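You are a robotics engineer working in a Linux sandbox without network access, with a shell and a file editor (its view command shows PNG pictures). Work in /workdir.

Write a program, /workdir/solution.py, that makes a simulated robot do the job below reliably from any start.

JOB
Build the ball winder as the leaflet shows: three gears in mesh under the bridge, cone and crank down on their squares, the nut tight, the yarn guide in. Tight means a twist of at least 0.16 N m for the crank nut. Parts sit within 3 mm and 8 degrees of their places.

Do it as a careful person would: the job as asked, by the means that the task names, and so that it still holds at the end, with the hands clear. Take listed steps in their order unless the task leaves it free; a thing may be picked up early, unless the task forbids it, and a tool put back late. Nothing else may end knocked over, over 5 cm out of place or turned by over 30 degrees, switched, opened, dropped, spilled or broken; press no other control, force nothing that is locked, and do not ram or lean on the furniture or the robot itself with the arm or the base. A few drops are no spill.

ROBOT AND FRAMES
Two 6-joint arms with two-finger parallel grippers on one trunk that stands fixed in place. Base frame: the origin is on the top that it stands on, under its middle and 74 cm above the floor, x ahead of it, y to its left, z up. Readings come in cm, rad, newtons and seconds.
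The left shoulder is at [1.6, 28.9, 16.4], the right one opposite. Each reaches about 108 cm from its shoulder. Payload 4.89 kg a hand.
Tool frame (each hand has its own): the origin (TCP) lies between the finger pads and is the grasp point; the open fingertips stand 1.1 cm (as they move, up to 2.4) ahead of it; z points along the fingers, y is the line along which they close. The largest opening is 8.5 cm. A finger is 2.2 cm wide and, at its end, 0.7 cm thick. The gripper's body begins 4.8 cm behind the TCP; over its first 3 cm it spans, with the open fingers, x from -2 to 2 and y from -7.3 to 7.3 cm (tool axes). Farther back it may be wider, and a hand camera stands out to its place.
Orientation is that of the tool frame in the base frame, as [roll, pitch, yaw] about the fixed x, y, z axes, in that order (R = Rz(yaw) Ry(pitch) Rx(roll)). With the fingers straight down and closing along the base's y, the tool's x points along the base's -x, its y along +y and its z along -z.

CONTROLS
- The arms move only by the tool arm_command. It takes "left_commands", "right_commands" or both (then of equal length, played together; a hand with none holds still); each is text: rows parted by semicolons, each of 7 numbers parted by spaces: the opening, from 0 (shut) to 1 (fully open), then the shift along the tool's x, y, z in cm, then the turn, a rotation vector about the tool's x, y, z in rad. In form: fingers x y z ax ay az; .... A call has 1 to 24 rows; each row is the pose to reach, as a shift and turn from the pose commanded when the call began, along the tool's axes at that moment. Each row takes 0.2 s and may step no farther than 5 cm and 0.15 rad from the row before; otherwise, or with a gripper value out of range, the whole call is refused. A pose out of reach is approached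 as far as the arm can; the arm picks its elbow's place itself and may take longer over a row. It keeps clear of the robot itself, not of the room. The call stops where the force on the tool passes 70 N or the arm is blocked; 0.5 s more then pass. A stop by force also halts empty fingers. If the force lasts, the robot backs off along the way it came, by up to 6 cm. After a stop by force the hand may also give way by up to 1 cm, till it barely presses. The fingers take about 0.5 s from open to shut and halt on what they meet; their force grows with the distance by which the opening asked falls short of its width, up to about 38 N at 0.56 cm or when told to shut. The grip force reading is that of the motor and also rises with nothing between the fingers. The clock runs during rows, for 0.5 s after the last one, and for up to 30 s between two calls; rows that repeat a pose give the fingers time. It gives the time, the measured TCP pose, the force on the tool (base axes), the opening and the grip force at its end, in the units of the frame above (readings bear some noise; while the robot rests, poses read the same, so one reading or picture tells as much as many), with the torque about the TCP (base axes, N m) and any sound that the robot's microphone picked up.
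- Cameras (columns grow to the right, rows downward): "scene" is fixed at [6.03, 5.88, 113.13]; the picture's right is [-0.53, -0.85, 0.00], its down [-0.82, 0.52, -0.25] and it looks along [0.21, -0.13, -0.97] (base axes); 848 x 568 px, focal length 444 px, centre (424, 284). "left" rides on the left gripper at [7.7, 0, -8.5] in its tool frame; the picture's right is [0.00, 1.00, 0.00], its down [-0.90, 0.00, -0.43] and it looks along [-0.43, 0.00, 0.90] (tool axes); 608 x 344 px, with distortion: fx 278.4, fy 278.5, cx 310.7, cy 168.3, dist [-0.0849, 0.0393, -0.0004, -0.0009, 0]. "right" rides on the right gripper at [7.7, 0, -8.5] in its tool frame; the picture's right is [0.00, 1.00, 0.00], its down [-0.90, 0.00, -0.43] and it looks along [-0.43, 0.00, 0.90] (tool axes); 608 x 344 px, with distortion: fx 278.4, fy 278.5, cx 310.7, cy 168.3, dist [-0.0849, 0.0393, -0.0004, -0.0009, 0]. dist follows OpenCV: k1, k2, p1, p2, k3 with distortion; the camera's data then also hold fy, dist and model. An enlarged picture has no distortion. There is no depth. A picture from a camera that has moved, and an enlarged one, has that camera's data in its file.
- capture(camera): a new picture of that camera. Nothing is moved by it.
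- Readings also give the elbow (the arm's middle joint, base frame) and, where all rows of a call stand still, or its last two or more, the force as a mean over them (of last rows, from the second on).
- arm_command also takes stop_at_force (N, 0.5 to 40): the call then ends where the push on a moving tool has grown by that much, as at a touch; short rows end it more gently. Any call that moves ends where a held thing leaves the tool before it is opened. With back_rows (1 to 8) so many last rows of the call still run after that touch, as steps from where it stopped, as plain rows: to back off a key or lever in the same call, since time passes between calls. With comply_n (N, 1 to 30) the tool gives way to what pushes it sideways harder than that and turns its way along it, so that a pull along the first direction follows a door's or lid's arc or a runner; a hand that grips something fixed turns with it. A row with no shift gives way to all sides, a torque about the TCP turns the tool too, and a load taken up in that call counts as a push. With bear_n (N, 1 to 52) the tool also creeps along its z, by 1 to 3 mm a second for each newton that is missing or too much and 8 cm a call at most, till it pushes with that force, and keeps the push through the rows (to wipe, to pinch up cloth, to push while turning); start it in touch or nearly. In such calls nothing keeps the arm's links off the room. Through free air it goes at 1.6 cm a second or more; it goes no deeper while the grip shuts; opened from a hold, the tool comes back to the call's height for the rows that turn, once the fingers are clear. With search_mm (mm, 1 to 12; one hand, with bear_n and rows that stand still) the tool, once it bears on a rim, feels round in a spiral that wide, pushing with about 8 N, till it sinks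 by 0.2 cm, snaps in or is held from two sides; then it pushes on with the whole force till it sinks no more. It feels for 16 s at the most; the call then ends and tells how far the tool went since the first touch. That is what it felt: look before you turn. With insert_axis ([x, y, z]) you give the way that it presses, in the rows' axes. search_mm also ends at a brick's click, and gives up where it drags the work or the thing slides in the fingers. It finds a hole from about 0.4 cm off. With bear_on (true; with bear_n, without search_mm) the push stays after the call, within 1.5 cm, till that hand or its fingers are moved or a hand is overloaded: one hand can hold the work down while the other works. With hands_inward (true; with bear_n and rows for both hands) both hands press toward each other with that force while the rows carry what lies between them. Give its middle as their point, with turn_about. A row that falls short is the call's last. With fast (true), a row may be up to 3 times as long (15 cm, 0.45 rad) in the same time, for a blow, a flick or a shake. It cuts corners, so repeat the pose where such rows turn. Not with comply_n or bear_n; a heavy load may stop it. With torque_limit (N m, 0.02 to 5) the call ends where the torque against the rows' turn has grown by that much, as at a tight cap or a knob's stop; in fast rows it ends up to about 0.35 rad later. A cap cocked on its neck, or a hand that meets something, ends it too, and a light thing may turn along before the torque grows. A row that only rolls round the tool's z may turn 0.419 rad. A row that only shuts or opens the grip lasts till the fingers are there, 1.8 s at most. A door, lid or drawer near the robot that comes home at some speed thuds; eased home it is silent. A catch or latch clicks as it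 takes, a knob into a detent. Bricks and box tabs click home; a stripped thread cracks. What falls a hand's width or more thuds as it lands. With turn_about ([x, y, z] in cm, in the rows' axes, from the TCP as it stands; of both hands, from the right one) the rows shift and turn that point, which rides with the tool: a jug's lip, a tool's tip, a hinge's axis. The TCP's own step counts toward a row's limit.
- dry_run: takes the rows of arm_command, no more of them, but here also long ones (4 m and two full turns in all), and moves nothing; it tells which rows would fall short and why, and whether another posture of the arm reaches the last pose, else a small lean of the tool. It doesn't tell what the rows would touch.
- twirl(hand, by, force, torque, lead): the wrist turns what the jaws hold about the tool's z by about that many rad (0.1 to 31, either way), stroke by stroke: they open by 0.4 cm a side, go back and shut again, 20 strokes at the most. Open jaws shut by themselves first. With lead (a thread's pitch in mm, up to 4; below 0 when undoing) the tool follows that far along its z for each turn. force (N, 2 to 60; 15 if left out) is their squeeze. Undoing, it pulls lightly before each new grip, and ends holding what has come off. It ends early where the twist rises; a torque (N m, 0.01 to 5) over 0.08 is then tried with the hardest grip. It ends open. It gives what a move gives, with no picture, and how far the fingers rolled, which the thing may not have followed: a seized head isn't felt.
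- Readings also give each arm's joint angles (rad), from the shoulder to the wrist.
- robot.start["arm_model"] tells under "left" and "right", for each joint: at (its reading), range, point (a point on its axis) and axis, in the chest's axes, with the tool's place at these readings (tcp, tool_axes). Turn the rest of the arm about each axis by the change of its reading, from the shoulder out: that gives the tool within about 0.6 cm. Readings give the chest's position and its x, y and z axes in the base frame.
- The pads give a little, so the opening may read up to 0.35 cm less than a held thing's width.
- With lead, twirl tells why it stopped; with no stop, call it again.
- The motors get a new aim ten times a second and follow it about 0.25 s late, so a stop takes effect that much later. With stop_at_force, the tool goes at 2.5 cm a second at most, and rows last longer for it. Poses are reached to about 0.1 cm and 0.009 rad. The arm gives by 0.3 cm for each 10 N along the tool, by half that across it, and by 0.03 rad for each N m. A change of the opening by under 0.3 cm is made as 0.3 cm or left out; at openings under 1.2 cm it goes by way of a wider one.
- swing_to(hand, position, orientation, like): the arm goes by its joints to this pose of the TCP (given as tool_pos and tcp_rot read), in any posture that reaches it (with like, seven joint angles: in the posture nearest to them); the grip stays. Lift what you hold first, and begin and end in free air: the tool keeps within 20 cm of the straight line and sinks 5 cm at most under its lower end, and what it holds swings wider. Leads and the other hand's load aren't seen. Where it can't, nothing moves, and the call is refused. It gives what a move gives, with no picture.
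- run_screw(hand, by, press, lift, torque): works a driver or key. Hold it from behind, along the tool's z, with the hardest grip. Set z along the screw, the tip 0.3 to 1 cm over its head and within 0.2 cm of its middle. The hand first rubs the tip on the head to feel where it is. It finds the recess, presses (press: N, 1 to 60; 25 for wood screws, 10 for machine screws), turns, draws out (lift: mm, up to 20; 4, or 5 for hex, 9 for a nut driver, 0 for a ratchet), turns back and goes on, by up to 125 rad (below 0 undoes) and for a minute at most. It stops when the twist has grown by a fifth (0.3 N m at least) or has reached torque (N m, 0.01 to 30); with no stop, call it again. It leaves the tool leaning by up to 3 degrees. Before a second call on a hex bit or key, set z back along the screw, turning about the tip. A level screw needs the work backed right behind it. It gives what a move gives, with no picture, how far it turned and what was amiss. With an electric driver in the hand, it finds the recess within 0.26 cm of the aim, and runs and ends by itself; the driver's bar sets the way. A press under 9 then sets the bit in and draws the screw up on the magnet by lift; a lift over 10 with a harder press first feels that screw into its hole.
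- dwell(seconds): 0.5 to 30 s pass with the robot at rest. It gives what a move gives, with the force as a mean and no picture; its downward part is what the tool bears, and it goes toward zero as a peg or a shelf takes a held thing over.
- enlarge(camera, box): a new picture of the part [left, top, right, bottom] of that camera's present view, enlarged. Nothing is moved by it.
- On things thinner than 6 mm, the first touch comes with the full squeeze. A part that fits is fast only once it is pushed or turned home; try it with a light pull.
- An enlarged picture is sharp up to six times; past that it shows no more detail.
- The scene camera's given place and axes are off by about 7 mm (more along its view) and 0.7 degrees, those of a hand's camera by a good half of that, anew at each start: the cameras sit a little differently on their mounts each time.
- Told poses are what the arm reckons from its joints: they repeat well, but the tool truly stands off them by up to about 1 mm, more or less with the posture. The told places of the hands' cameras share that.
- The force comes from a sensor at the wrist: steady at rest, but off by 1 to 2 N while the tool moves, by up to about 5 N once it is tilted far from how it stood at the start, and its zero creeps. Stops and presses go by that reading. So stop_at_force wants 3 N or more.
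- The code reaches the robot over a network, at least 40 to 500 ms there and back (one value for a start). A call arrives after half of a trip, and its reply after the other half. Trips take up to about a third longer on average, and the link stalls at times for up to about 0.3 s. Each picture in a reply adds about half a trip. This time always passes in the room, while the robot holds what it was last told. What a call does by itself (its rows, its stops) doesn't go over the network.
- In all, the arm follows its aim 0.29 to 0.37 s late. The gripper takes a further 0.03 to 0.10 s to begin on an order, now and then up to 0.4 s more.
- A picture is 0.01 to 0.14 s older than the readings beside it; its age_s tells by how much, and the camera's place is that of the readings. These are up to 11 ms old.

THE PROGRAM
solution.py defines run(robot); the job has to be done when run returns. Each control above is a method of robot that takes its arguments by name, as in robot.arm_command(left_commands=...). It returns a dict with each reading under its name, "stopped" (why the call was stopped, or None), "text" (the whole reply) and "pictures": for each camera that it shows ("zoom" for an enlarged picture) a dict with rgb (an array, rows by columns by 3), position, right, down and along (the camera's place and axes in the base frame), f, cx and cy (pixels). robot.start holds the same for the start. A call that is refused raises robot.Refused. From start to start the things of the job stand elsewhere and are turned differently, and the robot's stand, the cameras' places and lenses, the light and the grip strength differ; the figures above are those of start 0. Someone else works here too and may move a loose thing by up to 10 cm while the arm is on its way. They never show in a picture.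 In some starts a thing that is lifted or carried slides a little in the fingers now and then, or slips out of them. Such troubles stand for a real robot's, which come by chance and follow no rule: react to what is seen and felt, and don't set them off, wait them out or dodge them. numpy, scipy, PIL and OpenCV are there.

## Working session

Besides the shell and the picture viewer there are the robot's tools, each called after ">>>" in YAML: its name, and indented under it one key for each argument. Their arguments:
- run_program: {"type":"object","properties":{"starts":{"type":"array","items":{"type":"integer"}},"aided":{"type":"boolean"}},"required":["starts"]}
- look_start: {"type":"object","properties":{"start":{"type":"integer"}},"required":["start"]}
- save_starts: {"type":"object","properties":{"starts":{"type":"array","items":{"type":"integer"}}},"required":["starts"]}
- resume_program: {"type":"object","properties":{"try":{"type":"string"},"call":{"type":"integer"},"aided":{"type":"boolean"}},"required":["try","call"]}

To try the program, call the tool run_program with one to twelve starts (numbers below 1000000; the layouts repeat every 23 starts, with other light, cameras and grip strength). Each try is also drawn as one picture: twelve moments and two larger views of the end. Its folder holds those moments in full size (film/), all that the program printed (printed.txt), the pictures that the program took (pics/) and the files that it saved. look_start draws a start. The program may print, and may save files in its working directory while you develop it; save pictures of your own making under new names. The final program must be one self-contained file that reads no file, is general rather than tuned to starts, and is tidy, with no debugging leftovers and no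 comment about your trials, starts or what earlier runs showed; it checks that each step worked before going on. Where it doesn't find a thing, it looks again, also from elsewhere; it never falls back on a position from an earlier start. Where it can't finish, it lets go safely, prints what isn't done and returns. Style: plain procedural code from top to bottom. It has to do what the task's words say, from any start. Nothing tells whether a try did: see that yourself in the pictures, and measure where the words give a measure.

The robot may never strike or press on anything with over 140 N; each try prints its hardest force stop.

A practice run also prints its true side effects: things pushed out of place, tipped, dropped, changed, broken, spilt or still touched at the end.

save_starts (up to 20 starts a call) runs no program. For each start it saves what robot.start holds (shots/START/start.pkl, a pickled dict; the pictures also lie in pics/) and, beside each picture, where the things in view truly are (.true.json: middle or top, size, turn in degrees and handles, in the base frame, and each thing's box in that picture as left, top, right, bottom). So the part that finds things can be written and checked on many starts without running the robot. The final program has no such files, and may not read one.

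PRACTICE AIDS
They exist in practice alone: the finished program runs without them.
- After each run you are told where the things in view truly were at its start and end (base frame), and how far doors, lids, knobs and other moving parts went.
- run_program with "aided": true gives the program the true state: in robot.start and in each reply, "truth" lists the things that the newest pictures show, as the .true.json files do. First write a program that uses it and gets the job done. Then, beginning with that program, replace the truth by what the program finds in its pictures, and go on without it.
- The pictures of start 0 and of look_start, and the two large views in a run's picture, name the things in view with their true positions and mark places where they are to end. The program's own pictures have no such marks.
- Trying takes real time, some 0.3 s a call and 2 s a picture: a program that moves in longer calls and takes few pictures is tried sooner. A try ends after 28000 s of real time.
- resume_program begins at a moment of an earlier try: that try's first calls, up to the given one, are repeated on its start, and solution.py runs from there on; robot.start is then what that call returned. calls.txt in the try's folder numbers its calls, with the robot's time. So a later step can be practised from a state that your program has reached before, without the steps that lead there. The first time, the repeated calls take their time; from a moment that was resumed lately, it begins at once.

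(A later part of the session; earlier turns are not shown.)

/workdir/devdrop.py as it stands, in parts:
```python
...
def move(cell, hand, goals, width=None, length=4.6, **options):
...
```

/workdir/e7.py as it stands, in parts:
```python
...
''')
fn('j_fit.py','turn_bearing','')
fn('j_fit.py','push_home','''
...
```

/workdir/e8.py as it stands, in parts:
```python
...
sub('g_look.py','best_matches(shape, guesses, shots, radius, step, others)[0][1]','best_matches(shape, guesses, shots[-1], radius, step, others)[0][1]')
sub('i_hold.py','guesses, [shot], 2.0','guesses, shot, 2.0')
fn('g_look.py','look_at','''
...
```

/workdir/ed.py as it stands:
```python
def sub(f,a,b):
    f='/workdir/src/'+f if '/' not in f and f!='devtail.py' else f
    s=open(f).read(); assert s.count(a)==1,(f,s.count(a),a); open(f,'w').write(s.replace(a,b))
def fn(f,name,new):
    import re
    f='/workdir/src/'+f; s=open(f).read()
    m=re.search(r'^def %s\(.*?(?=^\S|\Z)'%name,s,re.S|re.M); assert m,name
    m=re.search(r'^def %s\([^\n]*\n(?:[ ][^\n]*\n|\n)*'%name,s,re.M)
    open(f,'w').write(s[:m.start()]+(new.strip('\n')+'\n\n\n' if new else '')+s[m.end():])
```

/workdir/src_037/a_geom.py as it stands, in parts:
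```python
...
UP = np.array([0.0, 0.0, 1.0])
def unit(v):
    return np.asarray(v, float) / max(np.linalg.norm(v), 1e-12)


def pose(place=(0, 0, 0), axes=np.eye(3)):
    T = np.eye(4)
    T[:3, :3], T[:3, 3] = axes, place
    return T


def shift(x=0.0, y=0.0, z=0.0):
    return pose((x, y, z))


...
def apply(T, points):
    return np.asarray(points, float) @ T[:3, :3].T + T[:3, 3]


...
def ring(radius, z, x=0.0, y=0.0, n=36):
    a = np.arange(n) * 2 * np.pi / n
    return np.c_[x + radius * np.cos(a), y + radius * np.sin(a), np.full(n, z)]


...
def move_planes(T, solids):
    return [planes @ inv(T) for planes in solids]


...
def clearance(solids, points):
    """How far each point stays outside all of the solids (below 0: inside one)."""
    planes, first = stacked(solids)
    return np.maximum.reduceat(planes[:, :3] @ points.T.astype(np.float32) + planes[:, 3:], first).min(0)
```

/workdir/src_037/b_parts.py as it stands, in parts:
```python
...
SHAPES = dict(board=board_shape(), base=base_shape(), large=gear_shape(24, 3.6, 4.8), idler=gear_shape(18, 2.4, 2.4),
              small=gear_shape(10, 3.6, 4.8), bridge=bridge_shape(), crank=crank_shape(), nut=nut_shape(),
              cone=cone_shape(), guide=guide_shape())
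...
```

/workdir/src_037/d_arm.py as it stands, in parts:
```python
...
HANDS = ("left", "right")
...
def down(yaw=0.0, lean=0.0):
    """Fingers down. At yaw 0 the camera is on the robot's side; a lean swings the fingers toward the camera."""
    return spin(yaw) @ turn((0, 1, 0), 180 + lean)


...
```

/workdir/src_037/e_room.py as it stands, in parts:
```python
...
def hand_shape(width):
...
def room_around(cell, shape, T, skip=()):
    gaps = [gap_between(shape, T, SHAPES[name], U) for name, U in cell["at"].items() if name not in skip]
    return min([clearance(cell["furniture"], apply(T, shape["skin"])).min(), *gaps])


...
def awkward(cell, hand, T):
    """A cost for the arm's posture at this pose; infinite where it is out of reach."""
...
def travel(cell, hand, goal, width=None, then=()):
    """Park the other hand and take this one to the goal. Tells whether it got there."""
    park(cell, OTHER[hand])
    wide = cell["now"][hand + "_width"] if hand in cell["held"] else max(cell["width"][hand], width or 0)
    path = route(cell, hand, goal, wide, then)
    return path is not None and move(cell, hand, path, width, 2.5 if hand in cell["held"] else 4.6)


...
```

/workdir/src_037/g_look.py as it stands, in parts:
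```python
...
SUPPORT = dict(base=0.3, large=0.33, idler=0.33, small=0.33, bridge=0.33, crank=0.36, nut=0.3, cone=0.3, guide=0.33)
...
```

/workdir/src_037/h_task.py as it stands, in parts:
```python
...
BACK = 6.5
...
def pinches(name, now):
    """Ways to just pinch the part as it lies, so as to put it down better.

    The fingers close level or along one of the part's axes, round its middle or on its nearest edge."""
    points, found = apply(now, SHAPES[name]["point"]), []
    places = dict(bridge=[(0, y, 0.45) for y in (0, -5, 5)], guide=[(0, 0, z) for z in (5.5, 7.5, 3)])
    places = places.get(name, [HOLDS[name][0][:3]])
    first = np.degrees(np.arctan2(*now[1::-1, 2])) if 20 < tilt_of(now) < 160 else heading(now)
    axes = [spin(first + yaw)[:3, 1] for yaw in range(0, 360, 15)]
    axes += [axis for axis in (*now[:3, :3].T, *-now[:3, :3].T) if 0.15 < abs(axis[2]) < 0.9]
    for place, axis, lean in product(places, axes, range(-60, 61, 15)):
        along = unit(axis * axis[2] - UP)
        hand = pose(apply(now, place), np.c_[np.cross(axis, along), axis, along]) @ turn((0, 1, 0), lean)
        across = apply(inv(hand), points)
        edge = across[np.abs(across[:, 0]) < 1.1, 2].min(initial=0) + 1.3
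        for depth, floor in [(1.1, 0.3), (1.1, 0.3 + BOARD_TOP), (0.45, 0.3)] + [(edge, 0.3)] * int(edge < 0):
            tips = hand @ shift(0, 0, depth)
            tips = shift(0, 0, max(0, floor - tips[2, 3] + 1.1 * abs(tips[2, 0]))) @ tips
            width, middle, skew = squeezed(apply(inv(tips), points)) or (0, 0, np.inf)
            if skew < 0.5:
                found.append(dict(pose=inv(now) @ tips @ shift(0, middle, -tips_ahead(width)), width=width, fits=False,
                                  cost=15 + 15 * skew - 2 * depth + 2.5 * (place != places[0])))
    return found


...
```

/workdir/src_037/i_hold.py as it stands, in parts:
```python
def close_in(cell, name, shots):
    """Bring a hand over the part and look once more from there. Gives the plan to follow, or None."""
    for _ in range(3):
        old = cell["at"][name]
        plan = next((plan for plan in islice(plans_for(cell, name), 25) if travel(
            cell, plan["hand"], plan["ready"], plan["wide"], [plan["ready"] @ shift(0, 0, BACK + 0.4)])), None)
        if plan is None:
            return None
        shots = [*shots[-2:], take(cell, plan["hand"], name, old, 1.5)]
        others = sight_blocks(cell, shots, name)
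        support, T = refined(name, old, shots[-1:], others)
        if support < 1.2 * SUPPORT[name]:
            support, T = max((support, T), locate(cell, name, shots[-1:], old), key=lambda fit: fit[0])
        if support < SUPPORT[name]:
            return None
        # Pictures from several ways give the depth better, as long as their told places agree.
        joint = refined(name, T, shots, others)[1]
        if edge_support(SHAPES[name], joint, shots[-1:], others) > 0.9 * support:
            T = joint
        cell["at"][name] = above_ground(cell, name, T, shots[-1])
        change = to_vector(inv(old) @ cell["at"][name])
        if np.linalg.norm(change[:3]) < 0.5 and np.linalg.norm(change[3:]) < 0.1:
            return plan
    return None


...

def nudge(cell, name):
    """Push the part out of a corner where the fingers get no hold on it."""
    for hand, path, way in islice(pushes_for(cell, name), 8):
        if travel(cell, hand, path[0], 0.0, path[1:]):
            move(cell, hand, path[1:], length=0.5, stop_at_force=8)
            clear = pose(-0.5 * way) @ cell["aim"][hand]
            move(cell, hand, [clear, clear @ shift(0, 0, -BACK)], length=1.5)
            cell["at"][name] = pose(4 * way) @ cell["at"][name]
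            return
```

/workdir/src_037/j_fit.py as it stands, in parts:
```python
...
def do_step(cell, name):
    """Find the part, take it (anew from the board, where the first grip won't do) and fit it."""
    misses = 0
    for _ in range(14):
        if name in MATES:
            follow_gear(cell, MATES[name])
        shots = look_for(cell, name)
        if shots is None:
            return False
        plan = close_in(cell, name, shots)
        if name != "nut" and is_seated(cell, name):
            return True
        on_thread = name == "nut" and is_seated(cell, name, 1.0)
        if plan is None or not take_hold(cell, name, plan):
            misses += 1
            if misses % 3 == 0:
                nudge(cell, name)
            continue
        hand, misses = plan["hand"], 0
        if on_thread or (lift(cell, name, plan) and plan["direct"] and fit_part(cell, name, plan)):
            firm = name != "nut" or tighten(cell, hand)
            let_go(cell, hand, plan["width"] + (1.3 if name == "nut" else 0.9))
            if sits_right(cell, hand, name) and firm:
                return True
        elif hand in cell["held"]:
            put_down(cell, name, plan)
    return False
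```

```bash
cd /workdir && cat src/a_geom.py src/b_parts.py src/d_arm.py; cat t44.py; cat ed.py build.sh
```

```text
"""Builds the ball winder: large gear, idler, small gear, bridge, crank, nut, cone and yarn guide, in that order.

Each part is found by fitting a model of its edges to pictures from the hands' cameras. It is taken with a grip that
also has room at its seat, lowered gently, and looked at before the next one. A part that slips is searched for and
taken again.
"""
from functools import lru_cache
from heapq import heappop, heappush
from itertools import islice, product

import cv2
import numpy as np
from scipy.optimize import least_squares
from scipy.spatial import ConvexHull
from scipy.spatial.distance import cdist
from scipy.spatial.transform import Rotation

# ---------------------------------------------------------------- poses (4 x 4, cm, degrees)

UP = np.array([0.0, 0.0, 1.0])


def unit(v):
    return np.asarray(v, float) / max(np.linalg.norm(v), 1e-12)


def pose(place=(0, 0, 0), axes=np.eye(3)):
    T = np.eye(4)
    T[:3, :3], T[:3, 3] = axes, place
    return T


def shift(x=0.0, y=0.0, z=0.0):
    return pose((x, y, z))


def turn(axis, degrees):
    return pose(axes=cv2.Rodrigues(unit(axis) * np.radians(degrees))[0])


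def spin(degrees):
    return turn(UP, degrees)


def inv(T):
    return pose(-T[:3, :3].T @ T[:3, 3], T[:3, :3].T)


def apply(T, points):
    return np.asarray(points, float) @ T[:3, :3].T + T[:3, 3]


def from_vector(v):
    return pose(v[:3], cv2.Rodrigues(np.array(v[3:6], float))[0])


def to_vector(T):
    return np.r_[T[:3, 3], Rotation.from_matrix(T[:3, :3]).as_rotvec()]


def angle_between(a, b):
    return np.degrees(np.arccos(np.clip(unit(a) @ unit(b), -1, 1)))


def tilt_of(T):
    return angle_between(T[:3, 2], UP)


def heading(T):
    return np.degrees(np.arctan2(T[1, 0] - T[0, 1], T[0, 0] + T[1, 1]))


def wrap(degrees, period=360.0):
    return (degrees + period / 2) % period - period / 2


# ---------------------------------------------------------------- shapes

def ring(radius, z, x=0.0, y=0.0, n=36):
    a = np.arange(n) * 2 * np.pi / n
    return np.c_[x + radius * np.cos(a), y + radius * np.sin(a), np.full(n, z)]


def rect(half_x, half_y, z, x=0.0, y=0.0):
    return np.array([[x + a * half_x, y + b * half_y, z] for a, b in ((1, 1), (-1, 1), (-1, -1), (1, -1))])


def lathe(profile, x=0.0, y=0.0, n=36):
    return np.vstack([ring(radius, z, x, y, n) for radius, z in profile])


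def block(half_x, half_y, low, high, x=0.0, y=0.0):
    return np.vstack([rect(half_x, half_y, low, x, y), rect(half_x, half_y, high, x, y)])


def grown(points, r):
    ways = np.array([unit(np.array(v) - 1.0) for v in np.ndindex(3, 3, 3) if v != (1, 1, 1)])
    return (np.array(points)[:, None] + r * ways).reshape(-1, 3)


def rounded(half_x, half_y, low, high, r, x=0.0, y=0.0):
    return grown(block(half_x - r, half_y - r, low + r, high - r, x, y), r)


def planes_of(points):
    return np.unique(ConvexHull(points).equations.round(6), axis=0)


def thinned(points, spacing):
    return points[np.unique(np.round(points / spacing), axis=0, return_index=True)[1]]


def make_shape(solids, smooth=(), rims=(), bulk=None, spacing=0.15):
    """A thing made of convex solids (smooth ones show no creases) and the rims of holes (points, normal, depth).

    Points along its edges are matched to pictures; its bulk is a plainer outline that hides and hinders others."""
    edges = []
    for k, points in enumerate([*solids, *smooth]):
        hull = ConvexHull(points)
        face, side = np.nonzero(hull.neighbors > np.arange(len(hull.neighbors))[:, None])
        n1, n2 = hull.equations[face, :3], hull.equations[hull.neighbors[face, side], :3]
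        a, b = (points[hull.simplices[face, (side + s) % 3]] for s in (1, 2))
        bend = (n1 * n2).sum(1)
        edges.append(np.c_[a, b, n1, n2, (bend < 0.9) & (k < len(solids)), 0 * bend][bend < 0.99999])
    for points, normal, depth in rims:
        edges.append(np.c_[points, np.roll(points, 1, 0), np.tile((*normal, *normal, 1, depth), (len(points), 1))])
    edges = np.vstack(edges)
    span = edges[:, 3:6] - edges[:, :3]
    length = np.linalg.norm(span, axis=1)
    count = np.maximum(1, np.round(length / spacing)).astype(int)
    own = np.repeat(np.arange(len(edges)), count)
    part = (np.concatenate([np.arange(c) for c in count]) + 0.5) / count[own]
    point, n1, n2 = edges[own, :3] + span[own] * part[:, None], edges[own, 6:9], edges[own, 9:12]
    planes, bend = [planes_of(p) for p in [*solids, *smooth]], (n1 * n2).sum(1, keepdims=True)
    beyond = [point + 0.02 * (a - bend * b) - 0.002 * b for a, b in ((n1, n2), (n2, n1))]
    real = (bend[:, 0] > 0.9) | (np.minimum(*(clearance(planes, p) for p in beyond)) > 0)
    own, point, n1, n2 = own[real], point[real], n1[real], n2[real]
    corners = np.vstack([*solids, *smooth])
    low, high, bulk = corners.min(0), corners.max(0), bulk or [*solids, *smooth]
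    return dict(point=point, tangent=span[own] / length[own, None], n1=n1, n2=n2, sharp=edges[own, 12] > 0,
                level1=(point * n1).sum(1), level2=(point * n2).sum(1),
                weight=np.minimum(1.0, length[own] / count[own] / spacing),
                lifted=point + (0.012 + edges[own, 13:] / 2) * (n1 + n2),
                planes=planes, corners=corners[ConvexHull(corners).vertices],
                lumps=bulk, bulk=[planes_of(p) for p in bulk], skin=thinned(point, 0.4),
                middle=(low + high) / 2, size=np.linalg.norm(high - low), longest=np.eye(3)[np.argmax(high - low)])


def move_planes(T, solids):
    return [planes @ inv(T) for planes in solids]


def stacked(solids):
    return np.vstack(solids).astype(np.float32), np.cumsum([0] + [len(p) for p in solids[:-1]])


def crosses(solids, starts, ends):
    """Which of the lines from starts to ends pass through one of the solids."""
    planes, first = stacked(solids)
    height = planes[:, :3] @ starts.T.astype(np.float32) + planes[:, 3:]
    rate = planes[:, :3] @ (ends - starts).T.astype(np.float32)
    t = -height / np.where(np.abs(rate) < 1e-9, np.float32(1e-9), rate)
    enter = np.maximum.reduceat(np.where(rate <= -1e-9, t, 0), first)
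    leave = np.minimum.reduceat(np.where(rate > -1e-9, t, 1), first)
    return (np.maximum(enter, 0) < np.minimum(leave, 1)).any(0)


def clearance(solids, points):
    """How far each point stays outside all of the solids (below 0: inside one)."""
    planes, first = stacked(solids)
    return np.maximum.reduceat(planes[:, :3] @ points.T.astype(np.float32) + planes[:, 3:], first).min(0)


# ---------------------------------------------------------------- the kit

BOARD_TOP = 0.9
AXLES = dict(large=6.22, idler=-0.16, small=-4.44)
TEETH = dict(large=24, idler=18, small=10)
MATES = dict(idler="large", small="idler", crank="large")
DOWELS = (-7.62, 11.32)
SOCKET = -11.23
STAND, RESTS = (-2.0, -31.0), (3.5, 0.0)
THREAD_START, THREAD_END, PITCH = 8.05, 7.25, 0.125
TIGHT = 0.16


def board_shape():
    bars = [rounded(2.9, 0.5, 0.7, 1.7, 0.08, RESTS[0], y) for y in (-6.0, 6.0)]
    strips = [rounded(2.0, 0.5, 0.7, 1.7, 0.08, -11.5, y) for y in (-19.5, -24.2)]
    return make_shape([], [block(16, 41, 0, BOARD_TOP), rounded(1.3, 1.8, 0.7, 2.7, 0.08, *STAND), *bars, *strips],
                      spacing=0.4)


def base_shape():
    pins = [(y, 0.9, 2.4, 0.4, top) for y, top in zip(AXLES.values(), (8.5, 4.8, 7.0))]
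    pins += [(y, 0.8, 5.0, 0.3, 5.9) for y in DOWELS]
    solids, bulk = [], [block(4.79, 13.0, BOARD_TOP, 2.1), block(1.2, 1.2, 2.0, 3.97, 0, SOCKET)]
    for y, foot, shoulder, radius, top in pins:
        solids += [lathe([(foot, 2.05), (foot, shoulder)], 0, y),
                   lathe([(radius, shoulder - 0.03), (radius, top - 0.16), (radius - 0.12, top)], 0, y, 24)]
        bulk += [lathe([(foot, 2.05), (foot, shoulder)], 0, y, 12), lathe([(radius, 2.05), (radius, top)], 0, y, 8)]
    smooth = [rounded(4.79, 13.0, BOARD_TOP, 2.1, 0.1), rounded(1.2, 1.2, 1.5, 3.97, 0.1, 0, SOCKET)]
    return make_shape(solids, smooth, [(rect(0.5, 0.31, 3.97, 0, SOCKET), UP, 0)], bulk)


def gear_shape(teeth, hub, top):
    root, tip = 0.15 * teeth - 0.35, 0.15 * teeth + 0.27
    flank = [(root - 0.06, 0.24), (root + 0.25, 0.215), (tip, 0.07)]
    tooth = np.array([(x, s * y, z) for x, y in flank for s in (1, -1) for z in (0.16, 0.84)]
                     + [(x, s * 0.075, z) for x in (root - 0.06, tip - 0.03) for s in (1, -1) for z in (0, 1)])
    solids = [lathe([(root, 0), (root, 1)], n=48), lathe([(1.1, 0.95), (1.1, hub - 0.1), (1.0, hub)])]
    solids += [apply(spin(360 * k / teeth), tooth) for k in range(teeth)]
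    bulk = [lathe([(tip, 0), (tip, 1)], n=20), lathe([(1.1, 0), (1.1, hub)], n=12)]
    if top > hub:
        solids.append(np.vstack([block(0.7, 0.7, hub - 0.05, top - 0.155), rect(0.58, 0.58, top)]))
        bulk.append(solids[-1])
    return make_shape(solids, [], [(ring(0.42, top, n=24), UP, 0)], bulk, 0.12)


def bridge_shape():
    holes = [(-9.47, 0.34), (9.47, 0.34), (-6.28, 1.18), (4.36, 1.18)]
    rims = [(ring(r + more, z, 0, y), UP, 0.9 - z) for y, r in holes for more, z in ((0.12, 0.9), (0, 0.76))]
    return make_shape([], [rounded(1.89, 10.66, 0, 0.9, 0.1)], rims, spacing=0.2)


def crank_shape():
    knob = lathe([(0.33, 1.18), (0.81, 2.2), (0.81, 4.2), (0.62, 4.4)], 5.04, 0, 24)
    rims = [(rect(0.78, 0.78, 1.2), UP, 0), (rect(0.82, 0.82, 0), -UP, 0)]
    return make_shape([], [rounded(3.7, 1.3, 0, 1.2, 0.1, 2.35), knob], rims)


def nut_shape():
    knurl, boss = [(0.9, 0.45), (1.45, 0.58), (1.45, 1.7), (1.245, 1.9)], lathe([(0.89, 0), (0.89, 0.5)], n=24)
    rims = [(ring(0.51, 1.9, n=16), UP, 0), (ring(0.51, 0, n=16), -UP, 0)]
    solids = [apply(spin(way), lathe(knurl, n=8)) for way in (11.25, -11.25)]
    return make_shape([*solids, boss], [], rims, [0.97 * lathe(knurl, n=16), boss], 0.08)


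def cone_shape():
    outline = [[(4.0, 0), (4.0, 0.5)], [(2.14, 0.48), (1.75, 7.6), (1.41, 8.0)]]
    rims = [(ring(2.16, 0.5), UP, 0), (ring(1.76, 7.6), UP, 0)]
    rims += [(rect(0.83, 0.83, 0), -UP, 0), (rect(0.72, 0.72, 0.15), -UP, 0.15)]
    return make_shape([lathe(p, n=48) for p in outline], [], rims, [lathe(p, n=16) for p in outline], 0.2)


def guide_shape():
    wire = ring(0.19, 0, 0.9, 0, 8)[:, [0, 2, 1]]
    bead = np.vstack([wire, apply(spin(30), wire)])
    eye = [apply(shift(0, 0, 9.35) @ turn((1, 0, 0), 90) @ spin(30 * k), bead) for k in range(12)]
    post = [rounded(0.69, 0.6, 1.43, 8.37, 0.08), np.vstack([rect(0.4, 0.18, 0), block(0.49, 0.28, 0.1, 1.45)])]
    return make_shape([], post + eye, bulk=post + [np.vstack(eye)])


SHAPES = dict(board=board_shape(), base=base_shape(), large=gear_shape(24, 3.6, 4.8), idler=gear_shape(18, 2.4, 2.4),
              small=gear_shape(10, 3.6, 4.8), bridge=bridge_shape(), crank=crank_shape(), nut=nut_shape(),
              cone=cone_shape(), guide=guide_shape())
SQUARE = make_shape([np.vstack([block(0.7, 0.7, 3.6, 4.645), rect(0.58, 0.58, 4.8)])], spacing=0.1)
STEPS = ("large", "idler", "small", "bridge", "crank", "nut", "cone", "guide")


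# ---------------------------------------------------------------- the arms

HANDS = ("left", "right")
SIDE = dict(left=1.0, right=-1.0)
OTHER = dict(left="right", right="left")
WIDEST = 8.5
CAMERA = pose((7.7, 0, -8.5), np.array([[0, -0.9028, -0.43], [1, 0, 0], [0, -0.43, 0.9028]]))


def down(yaw=0.0, lean=0.0):
    """Fingers down. At yaw 0 the camera is on the robot's side; a lean swings the fingers toward the camera."""
    return spin(yaw) @ turn((0, 1, 0), 180 + lean)


def tool_pose(cell, hand):
    now = cell["now"]
    return pose(now[hand + "_tool_pos"], Rotation.from_euler("xyz", now[hand + "_tcp_rot"]).as_matrix())


def read_arm(start, hand):
    model, chest = start["arm_model"][hand], np.array(start["chest position"])
    real = [k for k, (low, high) in enumerate(model["range"]) if high > low]
    axes = Rotation.from_matrix(np.array(model["tool_axes"]).T).as_matrix()
    return dict(real=real, at=np.array(model["at"])[real], range=np.array(model["range"])[real],
                point=np.array(model["point"])[real] + chest, axis=np.array([unit(model["axis"][k]) for k in real]),
                tool=pose(model["tcp"] + chest, axes))


def forward(arm, angles):
    """The tool's pose at these joint angles, and a point on each joint's axis and its direction."""
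    R, t, points, axes = np.eye(3), np.zeros(3), [], []
    for point, axis, change in zip(arm["point"], arm["axis"], angles - arm["at"]):
        points.append(R @ point + t)
        axes.append(R @ axis)
        R = R @ cv2.Rodrigues(axis * change)[0]
        t = points[-1] - R @ point
    return pose(t, R) @ arm["tool"], np.array(points), np.array(axes)


def joints_for(arm, goal, seed=None):
    """Joint angles that put the tool at the goal, in the arm's usual posture; None where there are none."""
    angles = np.array(arm["at"] if seed is None else seed)
    for _ in range(30):
        T, points, axes = forward(arm, angles)
        wrist = apply(T, (0, 0, -24.0))
        error = np.r_[(apply(goal, (0, 0, -24.0)) - wrist) / 30, np.cross(T[:3, 2], goal[:3, 2])]
        if np.abs(error).max() < 1e-4:
            roll = np.radians(heading(inv(T) @ goal)) * np.sign(axes[5] @ T[:3, 2])
            angles[5] = wrap(angles[5] + roll, 2 * np.pi)
            return angles if angles[4] > 0.3 else None
        across = axes[:5] - np.outer(axes[:5] @ T[:3, 2], T[:3, 2])
        rates = np.c_[np.cross(axes[:5], wrist - points[:5]) / 30, across]
        step = np.linalg.solve(rates @ rates.T + 1e-4 * np.eye(5), rates @ error)
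        angles[:5] += step * min(1.0, 0.35 / np.abs(step).max())
    return None


def links_of(arm, angles):
    """The arm's links from its foot to the gripper's body: both ends and the radius of each."""
    T, p, _ = forward(arm, angles)
    side = unit(p[1] - p[0])
    return [(p[0] * (1, 1, 0), p[0] + 2 * UP, 6.0), (p[0], p[1] + 2 * side, 6.0), (p[1], p[2] + 13.1 * side, 5.0),
            (p[2] + 2 * side, p[2] + 14 * side, 5.5), (p[2], p[3], 3.8), (p[3] - 3.2 * side, p[4], 4.0),
            (p[4], p[5], 4.0), (p[5], apply(T, (0, 0, -9)), 4.0)]


def between(a, b, part):
    return a @ from_vector(to_vector(inv(a) @ b) * part)


def in_steps(start, goals, length=4.6, angle=0.135):
    """The poses along straight lines through the goals, no farther apart than this."""
    steps = []
    for goal in goals:
        v = to_vector(inv(start) @ goal)
        n = int(max(1, np.ceil(np.linalg.norm(v[:3]) / length), np.ceil(np.linalg.norm(v[3:]) / angle)))
        steps += [start @ from_vector(v * k / n) for k in range(1, n + 1)]
        start = goal
    return steps


def as_rows(start, poses):
    """The poses as shifts and turns from the start; a turn may run on past half a round."""
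    rows = [np.zeros(6)]
    for T in poses:
        v = to_vector(inv(start) @ T)
        rows.append(min(v, v - np.r_[0, 0, 0, 2 * np.pi * unit(v[3:])], key=lambda w: np.linalg.norm(w - rows[-1])))
    return np.array(rows)


def as_commands(hand, rows, width):
    return {hand + "_commands": ";".join(" ".join("%.4f" % v for v in (min(1, width / WIDEST), *row)) for row in rows)}


def take_reply(cell, hand, reply, aimed=None):
    """Keep the readings. The commanded pose is followed as long as the measured one stays with it."""
    cell["now"], cell["moved"] = reply, True
    at = tool_pose(cell, hand)
    off = np.ones(6) if aimed is None or reply["stopped"] else np.abs(to_vector(inv(aimed) @ at))
    cell["aim"][hand] = between(aimed, at, 0.4) if off[:3].max() < 0.1 and off[3:].max() < 0.01 else at
    return reply


def move(cell, hand, goals, width=None, length=4.6, **options):
    """Move the tool along straight lines through the goals. Tells whether it went all the way."""
    if width is not None:
        cell["width"][hand] = min(width, WIDEST)
    steps = in_steps(cell["aim"][hand], goals, length)
    while steps:
        rows = as_rows(cell["aim"][hand], steps[:24])
        change = np.diff(rows, axis=0)
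        fits = (np.linalg.norm(change[:, :3], axis=1) < 4.99) & (np.linalg.norm(change[:, 3:], axis=1) < 0.149)
        count = int(np.cumprod(fits).sum())
        if count == 0:
            return False
        commands = as_commands(hand, rows[1:count + 1], cell["width"][hand])
        try:
            reply = cell["robot"].arm_command(**commands, **options)
        except cell["robot"].Refused:
            return False
        if take_reply(cell, hand, reply, steps[count - 1])["stopped"]:
            return False
        steps = steps[count:]
    return np.linalg.norm(tool_pose(cell, hand)[:3, 3] - goals[-1][:3, 3]) < 0.5


from dev import *
for run,pic,name in (('runs/032_start98',60,'crank'),('runs/032_start98',126,'guide'),('runs/032_start97',277,'nut')):
    cell,shots,L,PP=load(run,pic)
    k=next(k for k in range(pic,len(PP)) if name in PP[k]['at']) if any(name in P['at'] for P in PP[pic:]) else None
    cell['at']=dict(cell['at']); 
    cell['at'][name]=PP[k]['at'][name]
    print(name,cell['at'][name][:3,3],tilt_of(cell['at'][name]))
    t=time.time(); p=next(plans_for(cell,name),None); print('plan',p and (p['hand'],p['direct'],p['cost'],p['pose'][:3,3]),time.time()-t)
    t=time.time()
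    for hand,tool,way in islice(pushes_for(cell,name),3): print(hand,tool[1][:3,3],tilt_of(tool[1]),way,time.time()-t)
    print(time.time()-t)
def sub(f,a,b):
    f='/workdir/src/'+f if '/' not in f and f!='devtail.py' else f
    s=open(f).read(); assert s.count(a)==1,(f,s.count(a),a); open(f,'w').write(s.replace(a,b))
def fn(f,name,new):
    import re
    f='/workdir/src/'+f; s=open(f).read()
    m=re.search(r'^def %s\(.*?(?=^\S|\Z)'%name,s,re.S|re.M); assert m,name
    m=re.search(r'^def %s\([^\n]*\n(?:[ ][^\n]*\n|\n)*'%name,s,re.M)
    open(f,'w').write(s[:m.start()]+(new.strip('\n')+'\n\n\n' if new else '')+s[m.end():])
#!/bin/bash
cd /workdir; cat src/*.py "$@" > solution.py; python3 -m pyflakes solution.py 2>/dev/null; python3 -c "compile(open('solution.py').read(),'s','exec')"
```

```bash
cd /workdir && cat > p1.py <<'EOF'
from ed import *
sub('i_hold.py','''def close_in(cell, name, shots):
    """Bring a hand over the part and look once more from there. Gives the plan to follow, or None."""
''','''def close_in(cell, name, shots, unseen_will_do):
    """Bring a hand over the part and look once more from there, where something may hide it.

    Gives the plan to follow, or None."""
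''')
sub('i_hold.py','''        if support < SUPPORT[name]:
            return None
        # Pictures''','''        if support < SUPPORT[name]:
            return plan if unseen_will_do else None
        # Pictures''')
sub('j_fit.py','close_in(cell, name, shots)','close_in(cell, name, shots, misses > 0)')
sub('j_fit.py','misses % 3 == 0','misses % 2 == 0')
sub('h_task.py','for y in (0, -5, 5)], guide','for y in (0, -5, 5, -7.5, 7.5)], guide')
sub('h_task.py','            if skew < 0.5:','            if skew < (0.1 if name == "bridge" else 0.5):')
fn('i_hold.py','pushes_for','''
def pushes_for(cell, name, far):
    """Ways to push the part this far toward free ground with the shut fingers, about the best first: the hand, its
    poses and the direction."""
    shape, T, fist = SHAPES[name], shift(0, 0, 0.3) @ cell["at"][name], hand_shape(0.0)
    skin, middle, room = apply(T, shape["skin"]), apply(T, shape["middle"]), room_around(cell, shape, T, [name])
    sides, options = cell["furniture"][1:], []
    for other, U in cell["at"].items():
        sides += move_planes(U, SHAPES[other]["bulk"][other == "board":]) if other != name else []
    for way in ring(1.0, 0, n=24) if room > -0.3 else ():
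        if all(room_around(cell, shape, pose(part * far * way) @ T, [name]) > room - 0.4 for part in (0.2, 0.5, 1)):
            gain = 2 * np.minimum(3, clearance(sides, skin + far * way)).mean() + way @ unit((38, 0, 0) - middle) / 2
            behind = ((middle - skin) @ way)[np.abs((skin - middle) @ np.cross(UP, way)) < 1.6].max() + 2.0
            for yaw, lean in product(range(0, 360, 45), (0, 20, -20, 40, -40)):
                tips = (*(middle - behind * way)[:2], skin[:, 2].min() + 0.3 + abs(lean) / 55)
                options.append((abs(lean) / 15 - 2 * gain, pose(tips) @ down(yaw, lean) @ shift(0, 0, -2.4), way))
    for _, tool, way in sorted(options, key=lambda option: option[0]):
        path = [tool @ shift(0, 0, -BACK), *(pose(part * (far + 1) * way) @ tool for part in (0, 0.5, 1))]
        if all(room_around(cell, fist, U, [name][:k > 1]) > 0.3 for k, U in enumerate(path)):
            costs = {hand: max(awkward(cell, hand, U) for U in path) for hand in HANDS}
            if min(costs.values()) < 9:
                yield min(HANDS, key=costs.get), path, way
''')
fn('i_hold.py','nudge','''
def nudge(cell, name):
    """Push the part out of a corner where the fingers get no hold on it."""
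    far = max(5.0, SHAPES[name]["size"] / 2.4)
    for hand, path, way in islice(pushes_for(cell, name, far), 8):
        if travel(cell, hand, path[0], 0.0, path[1:]):
            move(cell, hand, path[1:], length=0.5, stop_at_force=10)
            clear = pose(-0.5 * way) @ cell["aim"][hand]
            cell["at"][name] = pose(max(0, (clear - path[1])[:3, 3] @ way - 1) * way) @ cell["at"][name]
            move(cell, hand, [clear, clear @ shift(0, 0, -BACK)], length=1.5)
            return
''')
EOF
python3 p1.py && tail -c 200 src/i_hold.py | cat -A | tail -5; cat dev.py; cat devdrop.py; ls runs | grep 038; for s in 102 111 114; do echo == $s; grep -n "bridge" runs/038_start$s/notes.txt | head -40; done
```

```text
        cell["at"][name] = pose(max(0, (clear - path[1])[:3, 3] @ way - 1) * way) @ cell["at"][name]$
            move(cell, hand, [clear, clear @ shift(0, 0, -BACK)], length=1.5)$
            return$
$
$
import pickle,glob,time,sys,json,os
for f in sorted(glob.glob('/workdir/src/*.py')): exec(compile(open(f).read(),f,'exec'))
from mont import mont
np.set_printoptions(suppress=True,linewidth=170,precision=3)
def draw(s,items,scale=1,others=(),rot=True):
    im=cv2.resize(s['rgb'],None,fx=scale,fy=scale,interpolation=cv2.INTER_CUBIC)
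    for name,T in items:
        p,t,w=visible_edges(SHAPES[name],T,s,others)
        if not len(p): continue
        for u,v in (project(s,apply(T,p))+0.5)*scale-0.5:
            cv2.circle(im,(int(u*16),int(v*16)),10,(0,255,0) if name not in('base','board') else (255,0,255),-1,cv2.LINE_AA,4)
    return im[::-1,::-1].copy() if rot else im
NAMES={"winder project board":'board',"winder base":'base',"gear bridge":'bridge',"large gear":'large',"idler gear":'idler',"small gear":'small',"winding cone":'cone',"winder crank":'crank',"crank nut":'nut',"yarn guide":'guide'}
def truth_of(L,upto=None):
    T={}
    for n,kw,o in L[:upto]:
        if isinstance(o,dict) and o.get('truth'):
            t=o['truth']; t=t['things'] if isinstance(t,dict) else t
            for x in t:
                if x['name'] in NAMES: T[NAMES[x['name']]]=x
    return T
class _NoRobot:
    class Refused(Exception): pass
    def dry_run(s,**k): return dict(text="every row is in reach")
def load(run,pic,first=None):
    """cell at that picture, and all shots"""
    L=pickle.load(open(run+'/log.pkl','rb')); PP=pickle.load(open(run+'/shots.pkl','rb')); P=PP[pic]
    start=L[0][2]
    zs=[o['pictures']['zoom'] for n,kw,o in L if n=='enlarge']
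    shots=[]
    for p,z in zip(PP,zs):
        s=dict(p['shot']); s['rgb']=z['rgb']; shots.append(s)
    k=[i for i,e in enumerate(L) if e[0]=='enlarge'][pic]
    now=[o for nm,kw,o in L[:k+1] if isinstance(o,dict) and 'left_tool_pos' in o][-1]
    width={h:now[h+'_width'] for h in HANDS}
    r=_NoRobot(); r.start=start
    cell=dict(robot=r,now=now,moved=False,lost=False,at=P['at'],held=P['held'],done=P['done'],mount=P['mount'],width=width,arm={h:read_arm(start,h) for h in HANDS},**P.get('extra',{}))
    cell["aim"], cell["furniture"] = {hand: tool_pose(cell, hand) for hand in HANDS}, furniture(cell)
    cell["parked"] = {hand: balls_of(arm, joints_for(arm, parking(hand))) for hand, arm in cell["arm"].items()}; cell["tried"]=[]
    class Lazy(list):
        def __getitem__(s,i):
            x=list.__getitem__(s,i)
            if isinstance(x,dict) and 'lab' not in x: x['lab']=cv2.GaussianBlur(cv2.cvtColor(x["rgb"].astype(np.float32)/255,cv2.COLOR_RGB2Lab),(0,0),0.8)
            return x
    return cell,Lazy(shots),L,PP
from scipy.spatial import cKDTree
def fit_dims(build,dims,free,T,shots,cams=None,fitcam=False,reaches=(10,6,4,3),fixpose=(),per_shot=False,verbose=True):
    """joint fit of named dims, pose and (optionally) a shared camera correction"""
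    dims=dict(dims); D=np.eye(4) if cams is None else cams
    for reach in reaches:
      for it in range(2):
        shape=build(dims); A=[];B=[]
        var=[build({**dims,k:dims[k]+0.004}) for k in free]
        centre=apply(T,shape['middle'])
        for si,s in enumerate(shots):
            s['pose']=s['told']@D@s.get('own',np.eye(4))
            e=visible_edges(shape,T,s)
            if len(e[0])<5: continue
            P=apply(T,e[0]); across,off,clear=match_edges(s,P,e[1]@T[:3,:3].T,reach)
            w=np.sqrt(e[2]*clear/(1+(off/(0.35*reach))**2))
            rows,b=edge_equations(s,T,e,reach,centre)
            rc,_=edge_equations(s,T,e,reach,s['pose'][:3,3]); Rc=s['pose'][:3,:3]
            rc=-np.c_[rc[:,:3]@Rc,rc[:,3:]@Rc]
            uv=project(s,P); Jd=np.zeros((len(P),len(free)))
            for j,v in enumerate(var):
                d,i=cKDTree(np.c_[v['point'],0.05*np.abs(v['tangent'])]).query(np.c_[e[0],0.05*np.abs(e[1])])
                dp=v['point'][i]-e[0]; dp-=e[1]*(dp*e[1]).sum(1,keepdims=True); dp[np.linalg.norm(dp,axis=1)>0.012]=0
                Jd[:,j]=((project(s,apply(T,e[0]+dp))-uv)*across).sum(1)/0.004*w
            own=np.zeros((len(P),6*len(shots))); 
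            if per_shot: own[:,6*si:6*si+6]=rc
            A.append(np.c_[rows,rc*fitcam,Jd,own]); B.append(b)
        A=np.vstack(A);B=np.concatenate(B); n=A.shape[1]
        for k in fixpose: A[:,k]=0
        pri=np.zeros((6*len(shots),n)); pb=np.zeros(6*len(shots)); wv=np.array([40]*3+[1200]*3)*1.0
        for si,s in enumerate(shots):
            pri[6*si:6*si+6,12+len(free)+6*si:12+len(free)+6*si+6]=np.diag(wv); pb[6*si:6*si+6]=-wv*to_vector(s.get('own',np.eye(4)))
        x=np.linalg.lstsq(np.vstack([A,pri,np.eye(n)*6]),np.r_[B,pb*per_shot,np.zeros(n)],rcond=None)[0]
        T=moved(T,x[:6],centre); D=D@from_vector(x[6:12])
        for j,k in enumerate(free): dims[k]+=x[12+j]
        if per_shot:
            for si,s in enumerate(shots): s['own']=s.get('own',np.eye(4))@from_vector(x[12+len(free)+6*si:][:6])
      if verbose: print(reach,'rms',np.sqrt((B**2).mean()).round(3),'sup',round(edge_support(build(dims),T,shots),3))
    for s in shots: s['pose']=s['told']@D@s.get('own',np.eye(4))
    return dims,T,D


# ---- development only: forced drops
_SALT, _CHANCE = 2, 0.5
_DROP = dict(armed=False, rng=None, count={})
_fit_part0, _move0, _do_step0 = fit_part, move, do_step
def fit_part(cell, name, plan):
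    if _DROP["rng"] is None:
        _DROP["rng"] = np.random.default_rng([_SALT, int(cell["robot"].start["pictures"]["left"]["rgb"].sum())])
    _DROP["armed"] = _DROP["rng"].random() < _CHANCE and _DROP["count"].get(name, 0) < 2
    try: return _fit_part0(cell, name, plan)
    finally: _DROP["armed"] = False
def move(cell, hand, goals, width=None, length=4.6, **options):
    if not (_DROP["armed"] and hand in cell["held"] and not options):
        return _move0(cell, hand, goals, width, length, **options)
    _DROP["armed"] = False; name = cell["held"][hand][0]; _DROP["count"][name] = _DROP["count"].get(name, 0) + 1
    steps = in_steps(cell["aim"][hand], goals, length)
    dist = np.cumsum([0.01 + np.linalg.norm(a[:2, 3] - b[:2, 3]) for a, b in zip([cell["aim"][hand]] + steps, steps)])
    k = int(np.searchsorted(dist, dist[-1] * min(0.9999, 1.1 * _DROP["rng"].random() ** 0.7)))
    if k > 12: _move0(cell, hand, steps[:k - 12], None, length); steps, k = steps[k - 12:], 12
    steps = (steps + [steps[-1]] * 5)[:k + 4]
    rows = as_rows(cell["aim"][hand], steps)[1:]
    w = cell["now"][hand + "_width"] + 1.5
    text = ";".join(as_commands(hand, [r], 0.0 if i < max(0, k - 1) else w)[hand + "_commands"] for i, r in enumerate(rows))
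    take_reply(cell, hand, cell["robot"].arm_command(**{hand + "_commands": text}))
    _move0(cell, hand, [cell["aim"][hand]], 0.0)
    cell["robot"].dwell(seconds=1.5)
    _say("DROP", name, "from", steps[k][:3, 3], "truth", _true(cell, name, hand))
    cell["now"] = dict(cell["now"], stopped="dev drop")
    return False
def do_step(cell, name):
    try: ok = _do_step0(cell, name)
    except Exception:
        _say(_tb.format_exc()); print(_tb.format_exc()[-200:]); ok = False
    if not ok:
        print("FAILED", name)
    return ok
_look_for0 = look_for
def look_for(cell, name):
    import time
    if time.process_time() > 700 or cell["now"]["time"] > 2600: _say("CAP"); print("CAP"); return None
    return _look_for0(cell, name)

def _true(cell, name, hand="left"):
    full = dict(bridge="gear bridge", cone="winding cone", crank="winder crank", nut="crank nut", guide="yarn guide").get(name, name + " gear")
    for cam in (hand, "scene", OTHER[hand]):
        for t in cell["robot"].capture(camera=cam).get("truth") or []:
            if t["name"] == full: return "%s tilt %s yaw %s" % (t["centre"], t["tilt"], t["yaw"])
038_start102
038_start111
038_start112
038_start113
038_start114
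038_start115
038_start97
038_start99
== 102
290:> do_step  bridge #333 t=604
291:  > look_for  bridge #333 t=604
292:    > confirm  bridge (39.15 -3.66 1.70 h0.2 t0.0) #333 t=604
293:      = locate  bridge [pic70] (39.15 -3.66 1.70 h0.2 t0.0) -> [0.74 (39.26 -2.99 1.80 h0.2 t0.2)]  
296:  > close_in  bridge [pic70] #337 t=609
297:    refined bridge [pic71] 0.67 (39.28 -2.97 1.84 h0.2 t0.6) by [0.02 0.02 0.03] [-0.28 -0.53 -0.  ]
298:    refined bridge [pic70 pic71] 0.70 (39.27 -2.98 1.81 h0.2 t0.6) by [-0.01 -0.01 -0.02] [ 0.16 -0.04  0.01]
300:  = is_seated  bridge -> False off [11.53 -1.81 -3.2   0.03 -0.64  0.15] 
301:  > take_hold  bridge plan[right direct=True cost=1.2 w=5.6/7.8 G=(-0.00 -0.50 1.99 h90.0 t0.0)] #341 t=617
304:  > lift  bridge plan[right direct=True cost=1.2 w=5.6/7.8 G=(-0.00 -0.50 1.99 h90.0 t0.0)] #344 t=623
306:  > fit_part  bridge plan[right direct=True cost=1.2 w=5.6/7.8 G=(-0.00 -0.50 1.99 h90.0 t0.0)] #345 t=625
307:    DROP bridge from [30.74 -1.88 13.05] truth [34.8, -2.0, 1.8] tilt 14 yaw -89.0
311:  > look_for  bridge #352 t=635
312:    > search_near  bridge (31.71 -1.80 0.93 h-0.0 t0.2) #352 t=635
313:      = locate  bridge [pic72] (31.71 -1.80 0.93 h-0.0 t0.2) 13.00 -> [0.75 (34.82 -2.08 1.23 h1.5 t7.1)]  (115s)
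314:      > confirm  bridge (34.82 -2.08 1.23 h1.5 t7.1) #356 t=641
315:        = locate  bridge [pic73] (34.82 -2.08 1.23 h1.5 t7.1) -> [0.69 (34.88 -2.06 1.51 h1.3 t15.9)]  (19s)
316:        = locate  bridge [pic73 pic74] (34.88 -2.06 1.51 h1.3 t15.9) -> [0.65 (34.88 -2.01 1.45 h1.5 t14.9)]  (18s)
320:  > close_in  bridge [pic73 pic74] #364 t=698
322:  = is_seated  bridge -> False off [  7.15  -0.83  -3.57  -0.05 -14.84   1.45] 
323:  > look_for  bridge #364 t=698
324:    > confirm  bridge (34.88 -2.01 1.45 h1.5 t14.9) #364 t=698
325:      = locate  bridge [pic75] (34.88 -2.01 1.45 h1.5 t14.9) -> [0.50 (34.90 -2.04 1.77 h1.7 t25.2)]  (20s)
326:      = locate  bridge [pic75 pic76] (34.90 -2.04 1.77 h1.7 t25.2) -> [0.66 (34.90 -2.04 1.45 h1.5 t15.2)]  (21s)
329:  > close_in  bridge [pic75 pic76] #372 t=754
331:  = is_seated  bridge -> False off [  7.17  -0.86  -3.57   0.08 -15.09   1.43] 
332:  > look_for  bridge #372 t=754
333:    > confirm  bridge (34.90 -2.04 1.45 h1.5 t15.2) #372 t=754
334:      = locate  bridge [pic77] (34.90 -2.04 1.45 h1.5 t15.2) -> [0.50 (34.89 -2.02 1.80 h1.7 t25.3)]  (20s)
335:      = locate  bridge [pic77 pic78] (34.89 -2.02 1.80 h1.7 t25.3) -> [0.67 (34.90 -2.03 1.47 h1.6 t14.9)]  (20s)
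338:  > close_in  bridge [pic77 pic78] #380 t=812
340:  = is_seated  bridge -> False off [  7.16  -0.85  -3.55  -0.01 -14.78   1.46] 
341:  > nudge  bridge #380 t=812
344:  > look_for  bridge #384 t=851
345:    > confirm  bridge (34.90 1.97 1.47 h1.6 t14.9) #384 t=851
346:      = locate  bridge [pic79] (34.90 1.97 1.47 h1.6 t14.9) -> [0.55 (34.74 -1.30 1.78 h0.7 t25.9)]  (19s)
347:      = locate  bridge [pic79 pic80] (34.74 -1.30 1.78 h0.7 t25.9) -> [0.58 (34.75 -1.36 1.58 h0.7 t12.6)]  (20s)
350:  > close_in  bridge [pic79 pic80] #396 t=887
352:  = is_seated  bridge -> False off [  7.01  -0.18  -3.44  -0.39 -12.54   0.63] 
353:  > look_for  bridge #396 t=887
== 111
137:> do_step  bridge #163 t=215
138:  > look_for  bridge #163 t=215
139:    > confirm  bridge (34.22 1.91 1.70 h0.1 t0.0) #163 t=215
140:      = locate  bridge [pic37] (34.22 1.91 1.70 h0.1 t0.0) -> [0.78 (34.13 1.98 1.76 h0.1 t0.4)]  
143:  > close_in  bridge [pic37] #167 t=220
144:    refined bridge [pic38] 0.67 (34.08 2.03 1.74 h-0.0 t0.5) by [-0.05  0.05 -0.03] [-0.52 -0.26 -0.09]
145:    refined bridge [pic37 pic38] 0.69 (34.10 1.99 1.76 h0.1 t1.5) by [ 0.03 -0.04  0.02] [0.33 1.4  0.07]
147:  = is_seated  bridge -> False off [11.53 -1.87 -3.24 -0.18  1.52 -0.03] 
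148:  > take_hold  bridge plan[left direct=True cost=1.1 w=5.6/7.8 G=(0.00 -0.50 1.99 h-90.0 t0.0)] #171 t=226
151:  > lift  bridge plan[left direct=True cost=1.1 w=5.6/7.8 G=(0.00 -0.50 1.99 h-90.0 t0.0)] #174 t=232
153:  > fit_part  bridge plan[left direct=True cost=1.1 w=5.6/7.8 G=(0.00 -0.50 1.99 h-90.0 t0.0)] #175 t=234
154:    DROP bridge from [22.57  3.35 11.69] truth [28.2, 3.6, 2.5] tilt 138 yaw -89.0
158:  > look_for  bridge #182 t=244
159:    > search_near  bridge (26.54 3.25 0.90 h-0.3 t0.1) #182 t=244
160:      = locate  bridge [pic39] (26.54 3.25 0.90 h-0.3 t0.1) 13.00 -> [0.80 (27.86 3.50 2.24 h1.2 t42.9)]  (111s)
161:      > confirm  bridge (27.86 3.50 2.24 h1.2 t42.9) #186 t=248
162:        = locate  bridge [pic40] (27.86 3.50 2.24 h1.2 t42.9) -> [0.82 (27.81 3.51 2.25 h1.3 t42.6)]  (17s)
163:        = locate  bridge [pic40 pic41] (27.81 3.51 2.25 h1.3 t42.6) -> [0.75 (27.81 3.52 2.22 h1.3 t42.0)]  (21s)
167:  > close_in  bridge [pic40 pic41] #194 t=301
169:  = is_seated  bridge -> False off [ 5.24 -0.34 -2.77 -0.31 41.76  1.16] 
170:  > look_for  bridge #194 t=301
171:    > confirm  bridge (27.81 3.52 2.22 h1.3 t42.0) #194 t=301
172:      = locate  bridge [pic42] (27.81 3.52 2.22 h1.3 t42.0) -> [0.82 (27.83 3.49 2.25 h1.3 t42.5)]  (17s)
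173:      = locate  bridge [pic42 pic43] (27.83 3.49 2.25 h1.3 t42.5) -> [0.70 (27.83 3.51 2.16 h1.3 t41.8)]  (21s)
176:  > close_in  bridge [pic42 pic43] #202 t=354
178:  = is_seated  bridge -> False off [ 5.26 -0.34 -2.83 -0.32 41.61  1.14] 
179:  > look_for  bridge #202 t=354
180:    > confirm  bridge (27.83 3.51 2.16 h1.3 t41.8) #202 t=354
181:      = locate  bridge [pic44] (27.83 3.51 2.16 h1.3 t41.8) -> [0.82 (27.81 3.53 2.26 h1.3 t42.6)]  (18s)
182:      = locate  bridge [pic44 pic45] (27.81 3.53 2.26 h1.3 t42.6) -> [0.75 (27.81 3.54 2.25 h1.2 t42.0)]  (20s)
185:  > close_in  bridge [pic44 pic45] #210 t=408
187:  = is_seated  bridge -> False off [ 5.24 -0.32 -2.75 -0.41 41.78  1.1 ] 
188:  > nudge  bridge #210 t=408
192:  > look_for  bridge #215 t=449
193:    > confirm  bridge (27.81 -0.46 2.25 h1.2 t42.0) #215 t=449
194:      = locate  bridge [pic46] (27.81 -0.46 2.25 h1.2 t42.0) -> [0.77 (28.75 -0.99 1.70 h0.3 t22.8)]  (19s)
195:      = locate  bridge [pic46 pic47] (28.75 -0.99 1.70 h0.3 t22.8) -> [0.72 (28.75 -0.99 1.64 h0.2 t22.0)]  (19s)
198:  > close_in  bridge [pic46 pic47] #225 t=480
200:  = is_seated  bridge -> False off [ 6.17 -4.85 -3.35 -0.   21.84  0.15] 
201:  > look_for  bridge #225 t=480
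== 114
160:> do_step  bridge #197 t=356
161:  > look_for  bridge #197 t=356
162:    > confirm  bridge (39.12 -2.96 1.70 h0.1 t0.0) #197 t=356
163:      = locate  bridge [pic41] (39.12 -2.96 1.70 h0.1 t0.0) -> [0.79 (39.18 -2.87 1.75 h0.2 t0.3)]  
166:  > close_in  bridge [pic41] #203 t=366
167:    refined bridge [pic42] 0.71 (39.15 -2.87 1.75 h0.2 t0.2) by [-0.03 -0.01 -0.  ] [-0.05 -0.11  0.01]
168:    refined bridge [pic41 pic42] 0.74 (39.16 -2.87 1.75 h0.2 t1.0) by [0.02 0.01 0.  ] [ 0.    0.95 -0.02]
170:  = is_seated  bridge -> False off [11.47 -1.71 -3.25  0.25  0.92  0.56] 
171:  > take_hold  bridge plan[right direct=True cost=1.2 w=5.6/7.8 G=(-0.00 -0.50 1.99 h90.0 t0.0)] #207 t=372
174:  > lift  bridge plan[right direct=True cost=1.2 w=5.6/7.8 G=(-0.00 -0.50 1.99 h90.0 t0.0)] #210 t=378
176:  > fit_part  bridge plan[right direct=True cost=1.2 w=5.6/7.8 G=(-0.00 -0.50 1.99 h90.0 t0.0)] #211 t=380
177:    DROP bridge from [27.7  -1.59 13.  ] truth [32.8, -1.2, 2.6] tilt 46 yaw -90.0
181:  > look_for  bridge #218 t=390
182:    > search_near  bridge (31.64 -1.70 0.95 h-0.7 t0.2) #218 t=390
183:      = locate  bridge [pic43] (31.64 -1.70 0.95 h-0.7 t0.2) 13.00 -> [0.82 (32.48 -1.15 2.34 h0.1 t46.8)]  (117s)
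184:      > confirm  bridge (32.48 -1.15 2.34 h0.1 t46.8) #222 t=396
185:        = locate  bridge [pic44] (32.48 -1.15 2.34 h0.1 t46.8) -> [0.85 (32.47 -1.18 2.36 h0.1 t46.8)]  (17s)
186:        = locate  bridge [pic44 pic45] (32.47 -1.18 2.36 h0.1 t46.8) -> [0.80 (32.47 -1.17 2.32 h0.1 t46.4)]  (19s)
190:  > close_in  bridge [pic44 pic45] #230 t=449
191:    refined bridge [pic46] 0.77 (32.41 -1.25 2.43 h-0.0 t46.8) by [-0.05 -0.08  0.11] [-0.19  0.4  -0.01]
192:    refined bridge [pic44 pic45 pic46] 0.76 (32.46 -1.18 2.33 h0.1 t46.4) by [ 0.05  0.07 -0.1 ] [ 0.23 -0.43  0.01]
194:  = is_seated  bridge -> False off [ 4.71 -0.13 -2.58 -0.25 46.57  0.28] 
195:  > take_hold  bridge plan[right direct=False cost=39.7 w=2.3/5.4 G=(-2.91 -8.16 1.99 h-70.0 t60.8)] #234 t=485
198:  > look_for  bridge #239 t=494
199:    > confirm  bridge (32.41 -1.25 2.43 h-0.0 t46.8) #239 t=494
200:      = locate  bridge [pic47] (32.41 -1.25 2.43 h-0.0 t46.8) -> [0.75 (34.85 -1.16 1.40 h-1.5 t14.1)]  (18s)
201:      = locate  bridge [pic47 pic48] (34.85 -1.16 1.40 h-1.5 t14.1) -> [0.73 (34.82 -1.15 1.39 h-1.4 t13.5)]  (20s)
204:  > close_in  bridge [pic47 pic48] #247 t=522
206:  = is_seated  bridge -> False off [  7.11  -0.02  -3.61  -0.12 -13.4   -1.05] 
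207:  > look_for  bridge #247 t=522
208:    > confirm  bridge (34.82 -1.15 1.39 h-1.4 t13.5) #247 t=522
209:      = locate  bridge [pic49] (34.82 -1.15 1.39 h-1.4 t13.5) -> [0.54 (34.83 -1.14 1.85 h-1.2 t25.1)]  (18s)
210:      = locate  bridge [pic49 pic50] (34.83 -1.14 1.85 h-1.2 t25.1) -> [0.72 (34.82 -1.16 1.41 h-1.4 t14.4)]  (19s)
213:  > close_in  bridge [pic49 pic50] #255 t=577
215:  = is_seated  bridge -> False off [  7.11  -0.03  -3.6   -0.18 -14.36  -1.06] 
216:  > nudge  bridge #255 t=577
220:  > look_for  bridge #260 t=618
221:    > confirm  bridge (34.82 2.84 1.41 h-1.4 t14.4) #260 t=618
222:      = locate  bridge [pic51] (34.82 2.84 1.41 h-1.4 t14.4) -> [0.57 (34.45 4.06 1.38 h-0.0 t11.3)]  (18s)
223:      = locate  bridge [pic51 pic52] (34.45 4.06 1.38 h-0.0 t11.3) -> [0.56 (34.55 4.04 1.48 h-0.4 t12.5)]  (21s)
```

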